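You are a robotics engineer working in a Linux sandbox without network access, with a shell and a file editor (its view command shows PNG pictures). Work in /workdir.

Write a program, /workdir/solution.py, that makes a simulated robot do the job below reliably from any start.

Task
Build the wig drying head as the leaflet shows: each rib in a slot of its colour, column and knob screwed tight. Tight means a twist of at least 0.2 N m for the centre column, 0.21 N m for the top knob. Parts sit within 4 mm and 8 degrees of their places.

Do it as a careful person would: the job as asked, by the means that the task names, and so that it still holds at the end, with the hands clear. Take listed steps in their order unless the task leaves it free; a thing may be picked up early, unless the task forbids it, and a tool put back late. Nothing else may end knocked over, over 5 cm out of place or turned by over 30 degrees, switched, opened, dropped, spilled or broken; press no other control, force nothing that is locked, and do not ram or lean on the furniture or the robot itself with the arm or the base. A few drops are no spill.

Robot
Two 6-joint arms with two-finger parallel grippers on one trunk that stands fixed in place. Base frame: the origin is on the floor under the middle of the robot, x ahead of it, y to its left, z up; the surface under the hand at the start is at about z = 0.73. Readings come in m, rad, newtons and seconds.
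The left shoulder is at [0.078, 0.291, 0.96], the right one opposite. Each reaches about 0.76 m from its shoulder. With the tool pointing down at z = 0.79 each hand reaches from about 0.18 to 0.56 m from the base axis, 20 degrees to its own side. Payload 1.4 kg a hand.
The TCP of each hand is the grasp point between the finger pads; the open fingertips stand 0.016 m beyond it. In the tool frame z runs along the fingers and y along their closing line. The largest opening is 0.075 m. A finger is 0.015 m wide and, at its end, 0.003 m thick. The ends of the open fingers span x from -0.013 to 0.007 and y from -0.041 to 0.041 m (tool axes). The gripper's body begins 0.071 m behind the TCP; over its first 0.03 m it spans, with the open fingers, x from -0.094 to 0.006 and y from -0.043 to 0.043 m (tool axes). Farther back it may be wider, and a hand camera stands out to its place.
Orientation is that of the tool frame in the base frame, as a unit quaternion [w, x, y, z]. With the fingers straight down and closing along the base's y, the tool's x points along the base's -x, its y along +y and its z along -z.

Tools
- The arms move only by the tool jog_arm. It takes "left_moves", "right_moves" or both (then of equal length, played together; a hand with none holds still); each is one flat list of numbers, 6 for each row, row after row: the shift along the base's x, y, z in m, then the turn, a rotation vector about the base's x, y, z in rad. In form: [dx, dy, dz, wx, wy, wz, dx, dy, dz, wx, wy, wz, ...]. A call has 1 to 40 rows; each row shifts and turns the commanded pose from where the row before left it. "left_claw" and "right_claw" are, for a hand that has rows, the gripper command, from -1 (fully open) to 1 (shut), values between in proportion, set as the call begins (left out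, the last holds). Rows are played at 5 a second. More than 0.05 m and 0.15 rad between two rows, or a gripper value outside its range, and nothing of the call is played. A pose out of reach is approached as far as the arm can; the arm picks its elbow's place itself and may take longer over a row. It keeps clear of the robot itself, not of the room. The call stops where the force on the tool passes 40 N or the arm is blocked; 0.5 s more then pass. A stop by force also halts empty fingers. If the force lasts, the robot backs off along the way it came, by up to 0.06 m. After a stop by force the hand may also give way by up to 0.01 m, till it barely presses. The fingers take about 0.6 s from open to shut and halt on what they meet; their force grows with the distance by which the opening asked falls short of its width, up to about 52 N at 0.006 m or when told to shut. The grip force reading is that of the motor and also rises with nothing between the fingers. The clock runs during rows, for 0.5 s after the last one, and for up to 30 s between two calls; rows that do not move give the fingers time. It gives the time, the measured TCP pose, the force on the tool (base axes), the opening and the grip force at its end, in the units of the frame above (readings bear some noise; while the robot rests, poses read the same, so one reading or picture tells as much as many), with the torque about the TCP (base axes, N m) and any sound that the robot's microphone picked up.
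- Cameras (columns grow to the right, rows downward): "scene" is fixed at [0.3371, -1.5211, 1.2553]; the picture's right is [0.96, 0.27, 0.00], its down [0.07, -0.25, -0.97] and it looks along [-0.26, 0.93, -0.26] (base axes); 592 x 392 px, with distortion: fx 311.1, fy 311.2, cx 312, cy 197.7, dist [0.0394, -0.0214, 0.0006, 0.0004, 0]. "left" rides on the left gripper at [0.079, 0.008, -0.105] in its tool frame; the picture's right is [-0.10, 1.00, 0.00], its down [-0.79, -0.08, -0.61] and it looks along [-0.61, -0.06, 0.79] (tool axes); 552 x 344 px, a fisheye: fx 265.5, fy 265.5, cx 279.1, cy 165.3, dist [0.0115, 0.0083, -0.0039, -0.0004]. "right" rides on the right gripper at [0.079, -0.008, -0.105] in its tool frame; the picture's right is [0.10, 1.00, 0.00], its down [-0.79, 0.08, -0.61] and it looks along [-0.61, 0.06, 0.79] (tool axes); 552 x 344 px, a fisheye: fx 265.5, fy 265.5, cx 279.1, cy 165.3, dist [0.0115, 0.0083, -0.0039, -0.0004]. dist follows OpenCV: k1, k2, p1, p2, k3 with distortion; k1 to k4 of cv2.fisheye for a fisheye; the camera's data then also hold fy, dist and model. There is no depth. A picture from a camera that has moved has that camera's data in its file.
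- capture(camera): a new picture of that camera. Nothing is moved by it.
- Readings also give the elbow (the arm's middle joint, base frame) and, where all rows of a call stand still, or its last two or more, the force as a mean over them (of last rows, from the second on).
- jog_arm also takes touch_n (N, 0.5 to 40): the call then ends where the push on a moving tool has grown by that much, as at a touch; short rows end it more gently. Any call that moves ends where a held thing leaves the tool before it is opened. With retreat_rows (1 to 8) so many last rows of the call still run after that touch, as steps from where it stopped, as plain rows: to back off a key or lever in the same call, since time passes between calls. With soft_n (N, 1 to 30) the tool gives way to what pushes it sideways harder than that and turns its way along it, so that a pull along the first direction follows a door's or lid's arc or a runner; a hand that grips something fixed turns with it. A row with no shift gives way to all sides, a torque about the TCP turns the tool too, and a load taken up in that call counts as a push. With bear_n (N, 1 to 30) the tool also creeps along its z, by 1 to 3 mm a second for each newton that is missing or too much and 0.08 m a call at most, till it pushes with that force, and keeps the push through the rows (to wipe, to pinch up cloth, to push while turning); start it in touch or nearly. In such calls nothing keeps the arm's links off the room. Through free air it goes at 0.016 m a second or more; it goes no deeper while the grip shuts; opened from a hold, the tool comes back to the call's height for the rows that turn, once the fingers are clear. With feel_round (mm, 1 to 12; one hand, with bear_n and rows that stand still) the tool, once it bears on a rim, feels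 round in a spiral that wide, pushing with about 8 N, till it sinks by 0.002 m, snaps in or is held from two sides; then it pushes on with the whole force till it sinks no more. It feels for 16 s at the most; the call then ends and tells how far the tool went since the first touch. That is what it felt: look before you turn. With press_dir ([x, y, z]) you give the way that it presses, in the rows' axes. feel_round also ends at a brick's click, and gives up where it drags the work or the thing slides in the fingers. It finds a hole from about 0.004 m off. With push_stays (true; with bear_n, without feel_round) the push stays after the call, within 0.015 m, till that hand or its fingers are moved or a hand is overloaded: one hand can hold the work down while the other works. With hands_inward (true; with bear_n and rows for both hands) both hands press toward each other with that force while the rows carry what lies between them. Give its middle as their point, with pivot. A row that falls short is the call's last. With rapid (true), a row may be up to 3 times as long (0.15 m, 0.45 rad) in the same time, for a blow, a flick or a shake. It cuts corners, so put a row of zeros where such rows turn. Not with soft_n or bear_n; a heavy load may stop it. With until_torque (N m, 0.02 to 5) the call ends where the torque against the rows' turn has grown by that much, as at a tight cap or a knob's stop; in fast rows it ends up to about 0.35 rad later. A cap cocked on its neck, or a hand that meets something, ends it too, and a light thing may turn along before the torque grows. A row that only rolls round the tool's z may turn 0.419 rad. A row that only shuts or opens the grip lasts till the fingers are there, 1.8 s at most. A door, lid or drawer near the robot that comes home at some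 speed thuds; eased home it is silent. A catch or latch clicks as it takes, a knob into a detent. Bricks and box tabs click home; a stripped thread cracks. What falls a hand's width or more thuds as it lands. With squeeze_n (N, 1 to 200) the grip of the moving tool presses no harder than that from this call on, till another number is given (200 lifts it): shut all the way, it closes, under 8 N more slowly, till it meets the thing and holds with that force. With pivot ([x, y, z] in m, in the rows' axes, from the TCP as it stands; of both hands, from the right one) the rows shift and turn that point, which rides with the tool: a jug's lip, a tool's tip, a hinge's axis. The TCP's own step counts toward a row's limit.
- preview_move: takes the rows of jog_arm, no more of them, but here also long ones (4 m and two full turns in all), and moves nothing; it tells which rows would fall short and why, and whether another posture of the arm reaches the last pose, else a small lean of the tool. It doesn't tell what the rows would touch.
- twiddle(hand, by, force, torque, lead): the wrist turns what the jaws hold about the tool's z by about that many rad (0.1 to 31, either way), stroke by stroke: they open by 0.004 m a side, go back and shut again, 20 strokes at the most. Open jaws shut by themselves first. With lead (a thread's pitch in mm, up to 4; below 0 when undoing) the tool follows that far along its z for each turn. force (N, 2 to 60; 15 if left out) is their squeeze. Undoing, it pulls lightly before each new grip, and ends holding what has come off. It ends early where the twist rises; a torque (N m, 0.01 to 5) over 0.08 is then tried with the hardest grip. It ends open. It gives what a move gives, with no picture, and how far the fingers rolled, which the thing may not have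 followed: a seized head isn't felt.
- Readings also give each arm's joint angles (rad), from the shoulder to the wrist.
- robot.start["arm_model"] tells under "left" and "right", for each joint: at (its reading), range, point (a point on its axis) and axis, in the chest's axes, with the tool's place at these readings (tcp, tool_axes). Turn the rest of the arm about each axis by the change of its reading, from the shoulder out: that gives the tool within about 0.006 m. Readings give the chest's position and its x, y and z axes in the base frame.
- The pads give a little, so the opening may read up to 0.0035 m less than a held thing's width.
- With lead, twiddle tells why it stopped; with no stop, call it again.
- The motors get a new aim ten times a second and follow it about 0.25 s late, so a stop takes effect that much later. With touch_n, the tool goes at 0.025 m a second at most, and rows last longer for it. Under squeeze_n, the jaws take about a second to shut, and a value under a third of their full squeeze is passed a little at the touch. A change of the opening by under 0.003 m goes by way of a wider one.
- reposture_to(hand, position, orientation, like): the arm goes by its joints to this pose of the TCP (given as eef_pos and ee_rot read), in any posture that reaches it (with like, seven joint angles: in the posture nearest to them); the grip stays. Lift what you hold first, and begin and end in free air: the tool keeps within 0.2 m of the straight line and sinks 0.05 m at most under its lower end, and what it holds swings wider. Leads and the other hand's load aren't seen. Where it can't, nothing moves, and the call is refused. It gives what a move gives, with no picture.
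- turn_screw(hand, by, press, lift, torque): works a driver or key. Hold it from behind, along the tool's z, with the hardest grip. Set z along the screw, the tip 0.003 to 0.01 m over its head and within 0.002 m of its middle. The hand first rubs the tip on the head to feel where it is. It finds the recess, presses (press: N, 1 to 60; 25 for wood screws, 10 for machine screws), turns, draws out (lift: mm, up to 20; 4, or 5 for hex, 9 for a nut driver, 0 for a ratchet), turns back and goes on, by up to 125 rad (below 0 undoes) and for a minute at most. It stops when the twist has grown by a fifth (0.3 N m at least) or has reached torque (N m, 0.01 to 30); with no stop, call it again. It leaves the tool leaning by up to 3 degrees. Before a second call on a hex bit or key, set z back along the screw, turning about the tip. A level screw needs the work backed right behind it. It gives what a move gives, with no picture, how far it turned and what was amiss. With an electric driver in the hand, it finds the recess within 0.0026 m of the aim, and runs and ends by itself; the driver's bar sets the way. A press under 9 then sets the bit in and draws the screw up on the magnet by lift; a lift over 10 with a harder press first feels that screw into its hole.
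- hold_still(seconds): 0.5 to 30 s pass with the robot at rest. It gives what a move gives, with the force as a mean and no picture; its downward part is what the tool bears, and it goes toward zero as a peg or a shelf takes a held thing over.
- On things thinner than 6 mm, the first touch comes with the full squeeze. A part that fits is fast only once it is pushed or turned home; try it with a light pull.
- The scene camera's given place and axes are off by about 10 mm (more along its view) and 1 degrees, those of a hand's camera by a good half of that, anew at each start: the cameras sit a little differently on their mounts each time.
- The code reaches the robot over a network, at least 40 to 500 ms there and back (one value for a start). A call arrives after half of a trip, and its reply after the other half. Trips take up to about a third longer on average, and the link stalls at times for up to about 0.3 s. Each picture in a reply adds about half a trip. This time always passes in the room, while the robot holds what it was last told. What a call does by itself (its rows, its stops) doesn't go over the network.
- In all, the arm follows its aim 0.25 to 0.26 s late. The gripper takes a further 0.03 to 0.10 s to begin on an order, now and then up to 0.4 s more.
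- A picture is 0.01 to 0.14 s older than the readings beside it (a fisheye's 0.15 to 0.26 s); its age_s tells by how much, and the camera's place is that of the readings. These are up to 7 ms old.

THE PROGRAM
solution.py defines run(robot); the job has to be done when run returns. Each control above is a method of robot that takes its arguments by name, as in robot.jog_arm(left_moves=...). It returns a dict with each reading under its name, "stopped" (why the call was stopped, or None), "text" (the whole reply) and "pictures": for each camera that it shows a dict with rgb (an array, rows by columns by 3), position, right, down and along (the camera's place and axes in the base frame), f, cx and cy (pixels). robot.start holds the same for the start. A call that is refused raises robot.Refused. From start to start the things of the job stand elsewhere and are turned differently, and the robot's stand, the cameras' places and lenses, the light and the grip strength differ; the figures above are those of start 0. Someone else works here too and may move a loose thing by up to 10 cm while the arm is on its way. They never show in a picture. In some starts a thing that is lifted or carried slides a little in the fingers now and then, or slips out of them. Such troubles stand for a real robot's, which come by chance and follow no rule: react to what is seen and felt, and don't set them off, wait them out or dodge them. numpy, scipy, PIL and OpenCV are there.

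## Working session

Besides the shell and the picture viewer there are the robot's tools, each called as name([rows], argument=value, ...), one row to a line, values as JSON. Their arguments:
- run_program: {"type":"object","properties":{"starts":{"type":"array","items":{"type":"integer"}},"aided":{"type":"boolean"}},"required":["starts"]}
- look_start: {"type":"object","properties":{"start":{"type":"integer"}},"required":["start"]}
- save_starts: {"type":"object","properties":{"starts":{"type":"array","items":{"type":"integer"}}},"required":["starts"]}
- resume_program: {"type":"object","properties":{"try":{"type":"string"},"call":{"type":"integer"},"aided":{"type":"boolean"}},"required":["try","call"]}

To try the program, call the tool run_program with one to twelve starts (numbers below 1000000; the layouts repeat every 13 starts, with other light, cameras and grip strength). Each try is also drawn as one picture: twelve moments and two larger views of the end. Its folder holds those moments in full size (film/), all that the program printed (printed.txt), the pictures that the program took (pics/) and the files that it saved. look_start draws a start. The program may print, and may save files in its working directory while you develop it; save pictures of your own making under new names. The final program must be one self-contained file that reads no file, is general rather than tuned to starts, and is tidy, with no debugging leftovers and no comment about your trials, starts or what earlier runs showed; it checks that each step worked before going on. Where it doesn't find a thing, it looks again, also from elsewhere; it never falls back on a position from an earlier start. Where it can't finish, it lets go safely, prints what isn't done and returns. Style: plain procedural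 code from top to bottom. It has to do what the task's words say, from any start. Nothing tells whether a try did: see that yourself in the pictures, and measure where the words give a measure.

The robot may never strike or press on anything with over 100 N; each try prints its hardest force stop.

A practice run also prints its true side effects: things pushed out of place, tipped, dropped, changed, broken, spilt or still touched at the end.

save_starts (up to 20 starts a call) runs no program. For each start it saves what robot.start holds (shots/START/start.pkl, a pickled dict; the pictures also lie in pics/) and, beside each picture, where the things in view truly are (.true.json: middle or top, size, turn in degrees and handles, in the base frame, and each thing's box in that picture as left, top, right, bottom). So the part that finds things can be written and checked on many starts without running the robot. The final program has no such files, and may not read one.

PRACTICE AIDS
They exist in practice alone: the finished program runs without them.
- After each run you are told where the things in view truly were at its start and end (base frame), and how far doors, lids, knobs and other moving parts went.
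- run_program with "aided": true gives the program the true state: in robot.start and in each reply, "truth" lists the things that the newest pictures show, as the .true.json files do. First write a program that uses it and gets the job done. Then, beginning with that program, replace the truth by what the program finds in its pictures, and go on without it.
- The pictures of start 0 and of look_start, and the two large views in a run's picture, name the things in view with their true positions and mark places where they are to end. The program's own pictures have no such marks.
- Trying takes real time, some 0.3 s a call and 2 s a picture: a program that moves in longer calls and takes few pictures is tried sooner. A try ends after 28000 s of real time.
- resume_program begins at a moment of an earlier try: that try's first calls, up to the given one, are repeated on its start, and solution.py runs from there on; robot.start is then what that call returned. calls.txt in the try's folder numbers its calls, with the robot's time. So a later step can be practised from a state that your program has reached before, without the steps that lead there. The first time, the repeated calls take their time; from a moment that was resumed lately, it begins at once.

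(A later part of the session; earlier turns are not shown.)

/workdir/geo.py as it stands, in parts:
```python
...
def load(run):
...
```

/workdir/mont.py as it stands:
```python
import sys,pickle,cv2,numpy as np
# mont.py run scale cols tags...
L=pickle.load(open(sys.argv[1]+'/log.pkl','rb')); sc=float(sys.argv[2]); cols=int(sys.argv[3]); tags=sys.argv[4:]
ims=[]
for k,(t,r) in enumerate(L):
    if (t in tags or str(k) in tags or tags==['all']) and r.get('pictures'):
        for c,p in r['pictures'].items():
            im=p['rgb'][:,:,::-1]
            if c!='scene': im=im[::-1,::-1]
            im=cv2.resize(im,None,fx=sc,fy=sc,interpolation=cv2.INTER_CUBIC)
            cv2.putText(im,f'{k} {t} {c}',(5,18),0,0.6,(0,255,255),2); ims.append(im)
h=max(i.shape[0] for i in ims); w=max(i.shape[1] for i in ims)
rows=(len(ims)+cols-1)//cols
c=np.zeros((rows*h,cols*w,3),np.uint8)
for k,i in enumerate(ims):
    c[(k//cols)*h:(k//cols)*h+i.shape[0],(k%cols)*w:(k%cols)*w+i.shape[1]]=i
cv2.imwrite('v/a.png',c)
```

View /workdir/v/a.png

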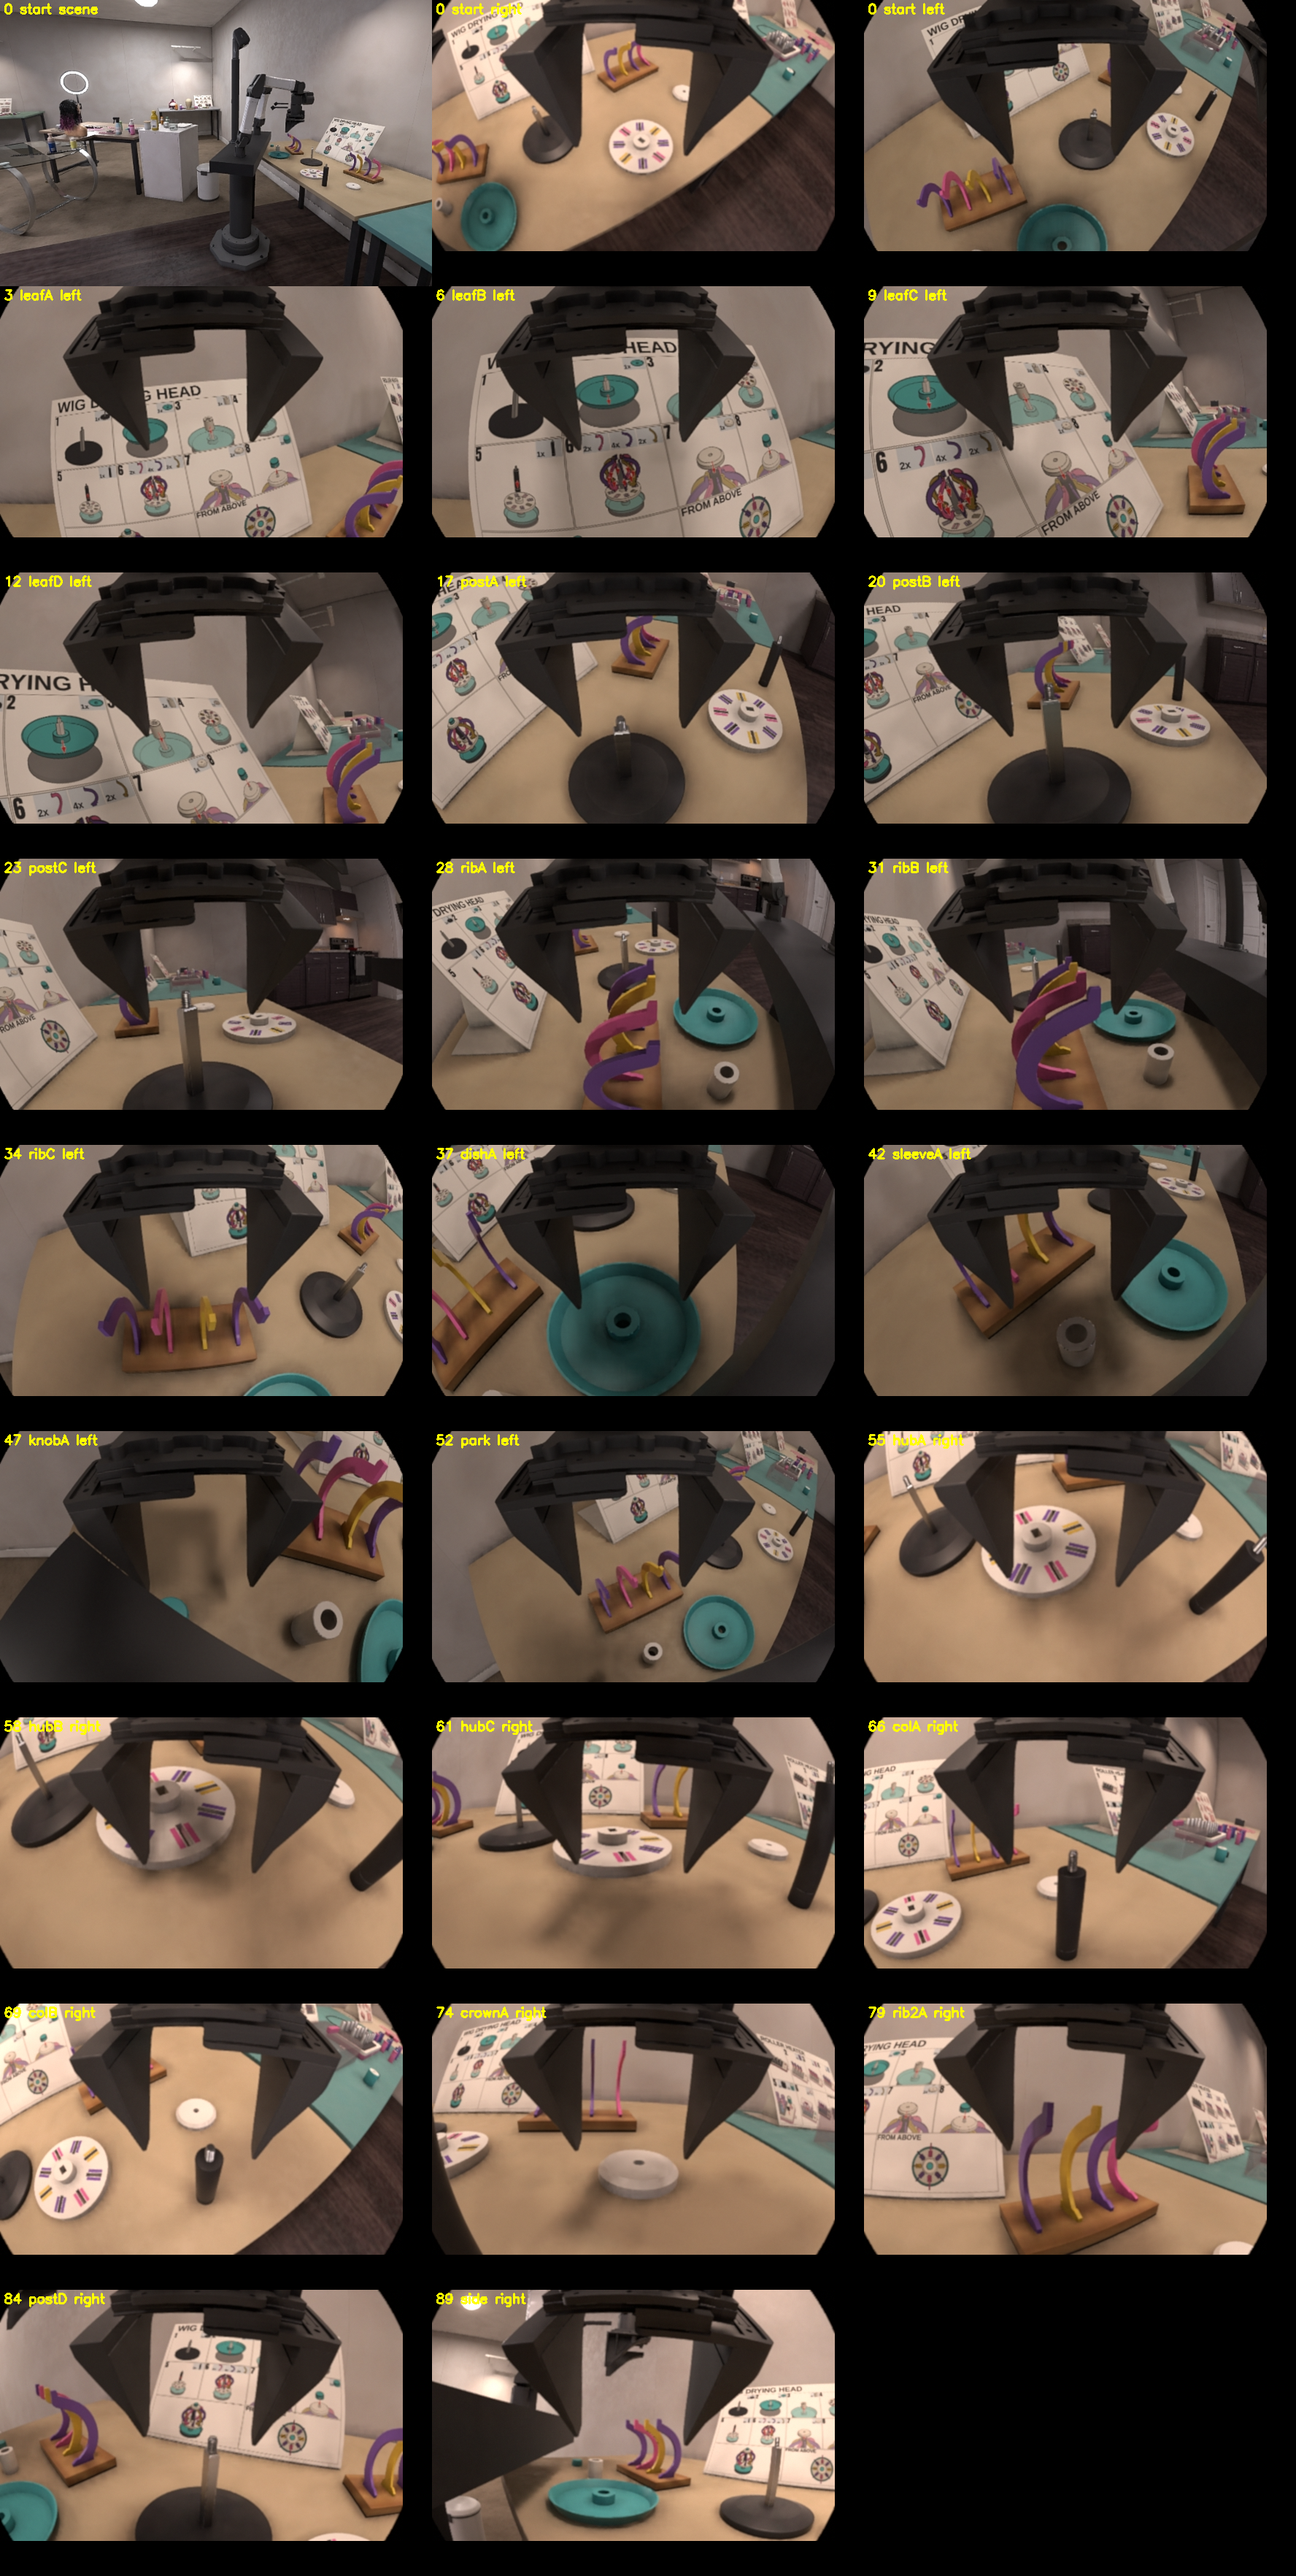

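```bash
cd /workdir && cat t1.py; python - <<'E'
import pickle,numpy as np
s=pickle.load(open('shots/0/start.pkl','rb'))
m=s['arm_model']['left']
for k,v in m.items(): print(k,v)
E
python mont.py runs/009_start2 1 3 cal
```

```text
from geo import *
S=shapes(G); ims=[]
for run in('009_start1','009_start2','009_start3'):
    L,V=load(run)
    for i,v in V.items():
        if v['tag']!='cal': continue
        B=[truth_body(t,S) for t in v['truth'] if t['name'] in S]
        t0=time.time(); sets=fit([v],B); e=gap(v['told'],v['camera']['T'])
        print(run,i,v['hand'],np.round(e[:3]*1e3,1),np.round(np.degrees(e[3:]),2),['%.2f'%b['support'] for b in B if b['seen']>20],'%.2fs'%(time.time()-t0))
        if i in(2,3,12,17): ims.append(draw(v,sets,1))
tile(ims,3)
at [0.49166, 0.18309, 0.0, 1.55491, 1.39906, 1.57481, 0.48782]
range [[-2.58309, 3.01942], [-1.53589, 2.05949], [0.0, 0.0], [0.03491, 3.05433], [-1.53589, 1.53589], [0.03491, 3.10669], [-2.05949, 2.05949]]
point [[0.06, 0.3, -0.0409], [0.0776, 0.2905, 0.0], [0.0776, 0.2905, 0.0], [0.12, 0.2679, 0.2596], [0.3417, 0.1491, 0.278], [0.3769, 0.1303, 0.2042], [0.3423, 0.149, 0.1687]]
axis [[0.0, 0.0, -1.0], [0.4722, 0.8815, 0.0], [0.0, 0.0, 0.0], [0.4722, 0.8815, 0.0], [0.4722, 0.8815, 0.0], [0.8815, -0.4722, 0.0047], [-0.006, -0.0013, 1.0]]
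slides [False, False, False, False, False, False, False]
tcp [0.299, 0.1493, 0.0374]
tool_axes [[-1.0, 0.0038, -0.006], [0.0038, 1.0, 0.0013], [0.006, 0.0013, -1.0]]
```

View /workdir/v/a.png

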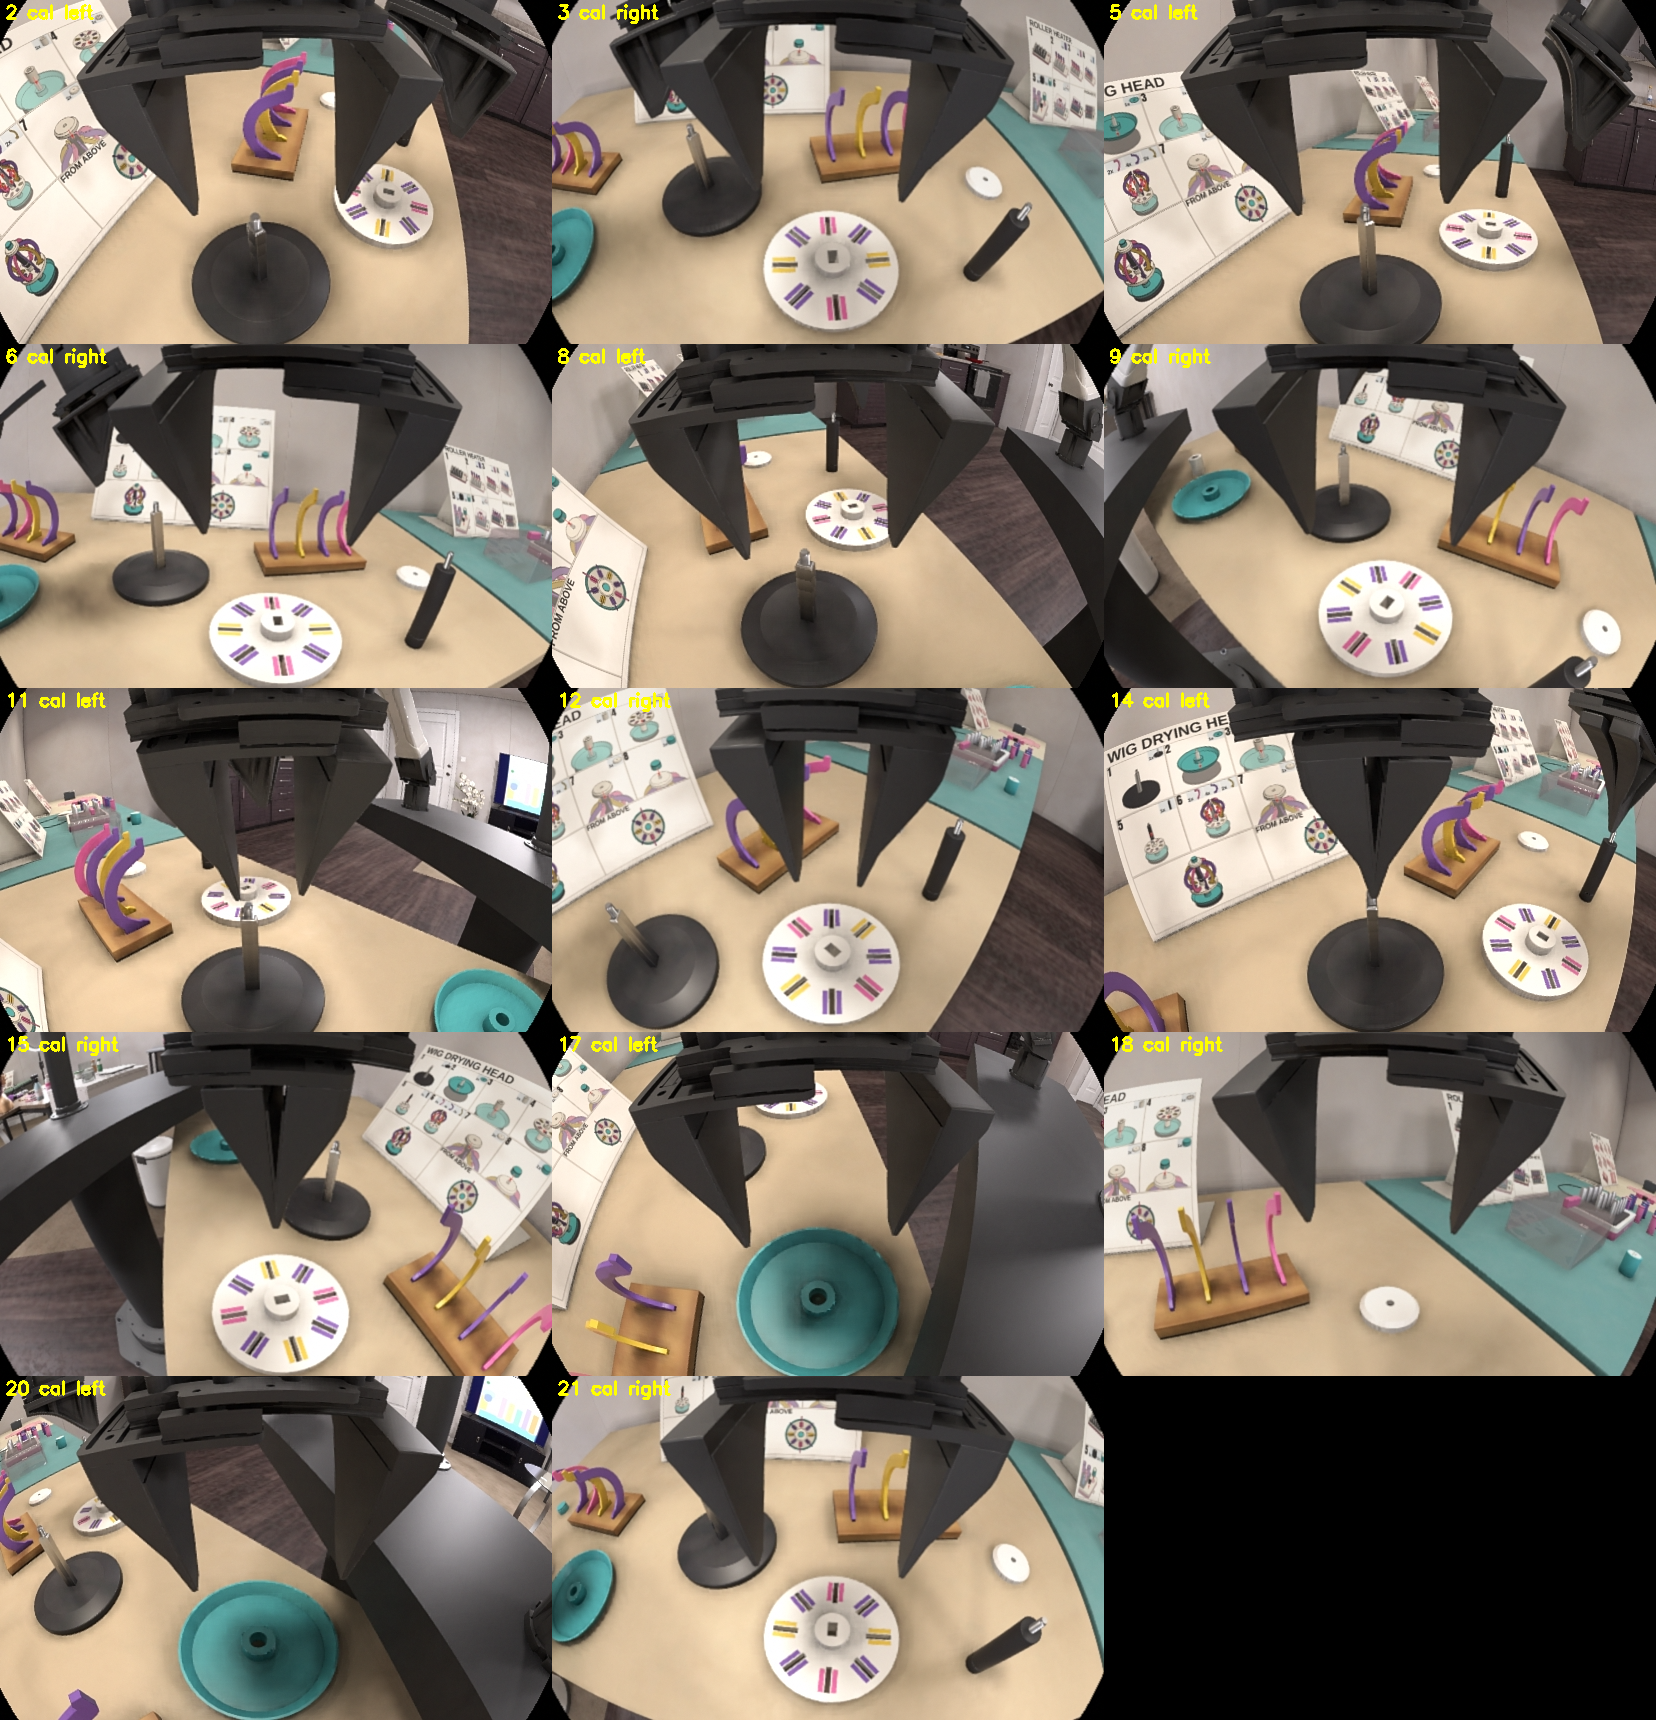

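```bash
cd /workdir && python mont.py runs/008_start0 2 2 9 11 13 15; python - <<'E'
import pickle
L=pickle.load(open('/workdir/runs/009_start2/log.pkl','rb'))
for t in L[0][1]['truth']: print(t)
E
```

```text
{'name': 'iron foot', 'centre': [0.483, 0.034, 0.786], 'size': [0.144, 0.144, 0.112], 'yaw': -93.0, 'tilt': 0, 'foot_top_z': [0.73, 0.842]}
{'name': 'drip dish', 'centre': [0.254, 0.158, 0.739], 'size': [0.16, 0.156, 0.018], 'yaw': -55.0, 'tilt': 0, 'foot_top_z': [0.73, 0.748]}
{'name': 'neck sleeve', 'centre': [0.2, 0.288, 0.75], 'size': [0.032, 0.032, 0.04], 'yaw': -57.0, 'tilt': 0, 'foot_top_z': [0.73, 0.77]}
{'name': 'slotted hub', 'centre': [0.473, -0.158, 0.743], 'size': [0.139, 0.139, 0.026], 'yaw': -56.0, 'tilt': 0, 'foot_top_z': [0.73, 0.756]}
{'name': 'narrow rib', 'centre': [0.365, 0.289, 0.8], 'size': [0.056, 0.005, 0.129], 'yaw': 27.0, 'tilt': 0, 'foot_top_z': [0.736, 0.865]}
{'name': 'medium rib', 'centre': [0.329, 0.372, 0.8], 'size': [0.066, 0.005, 0.129], 'yaw': 27.0, 'tilt': 0, 'foot_top_z': [0.736, 0.865]}
{'name': 'wide rib', 'centre': [0.353, 0.334, 0.8], 'size': [0.076, 0.005, 0.129], 'yaw': 27.0, 'tilt': 0, 'foot_top_z': [0.736, 0.865]}
{'name': 'medium rib', 'centre': [0.389, 0.251, 0.8], 'size': [0.066, 0.005, 0.129], 'yaw': 27.0, 'tilt': 0, 'foot_top_z': [0.736, 0.865]}
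{'name': 'narrow rib', 'centre': [0.653, -0.11, 0.8], 'size': [0.056, 0.005, 0.129], 'yaw': 42.0, 'tilt': 0, 'foot_top_z': [0.736, 0.865]}
{'name': 'medium rib', 'centre': [0.626, -0.073, 0.8], 'size': [0.066, 0.005, 0.129], 'yaw': 42.0, 'tilt': 0, 'foot_top_z': [0.736, 0.865]}
{'name': 'wide rib', 'centre': [0.721, -0.17, 0.8], 'size': [0.076, 0.005, 0.129], 'yaw': 42.0, 'tilt': 0, 'foot_top_z': [0.736, 0.865]}
{'name': 'medium rib', 'centre': [0.687, -0.14, 0.8], 'size': [0.066, 0.005, 0.129], 'yaw': 42.0, 'tilt': 0, 'foot_top_z': [0.736, 0.865]}
{'name': 'crown ring', 'centre': [0.714, -0.309, 0.736], 'size': [0.068, 0.068, 0.013], 'yaw': -24.0, 'tilt': 0, 'foot_top_z': [0.73, 0.743]}
{'name': 'centre column', 'centre': [0.542, -0.311, 0.791], 'size': [0.025, 0.025, 0.122], 'yaw': -22.0, 'tilt': 0, 'foot_top_z': [0.73, 0.852]}
{'name': 'top knob', 'centre': [0.273, 0.465, 0.739], 'size': [0.03, 0.03, 0.018], 'yaw': -85.0, 'tilt': 0, 'foot_top_z': [0.73, 0.748]}
{'name': 'rib holder', 'centre': [0.362, 0.313, 0.739], 'size': [0.18, 0.09, 0.018], 'yaw': -63.0, 'tilt': 0, 'foot_top_z': [0.73, 0.748]}
```

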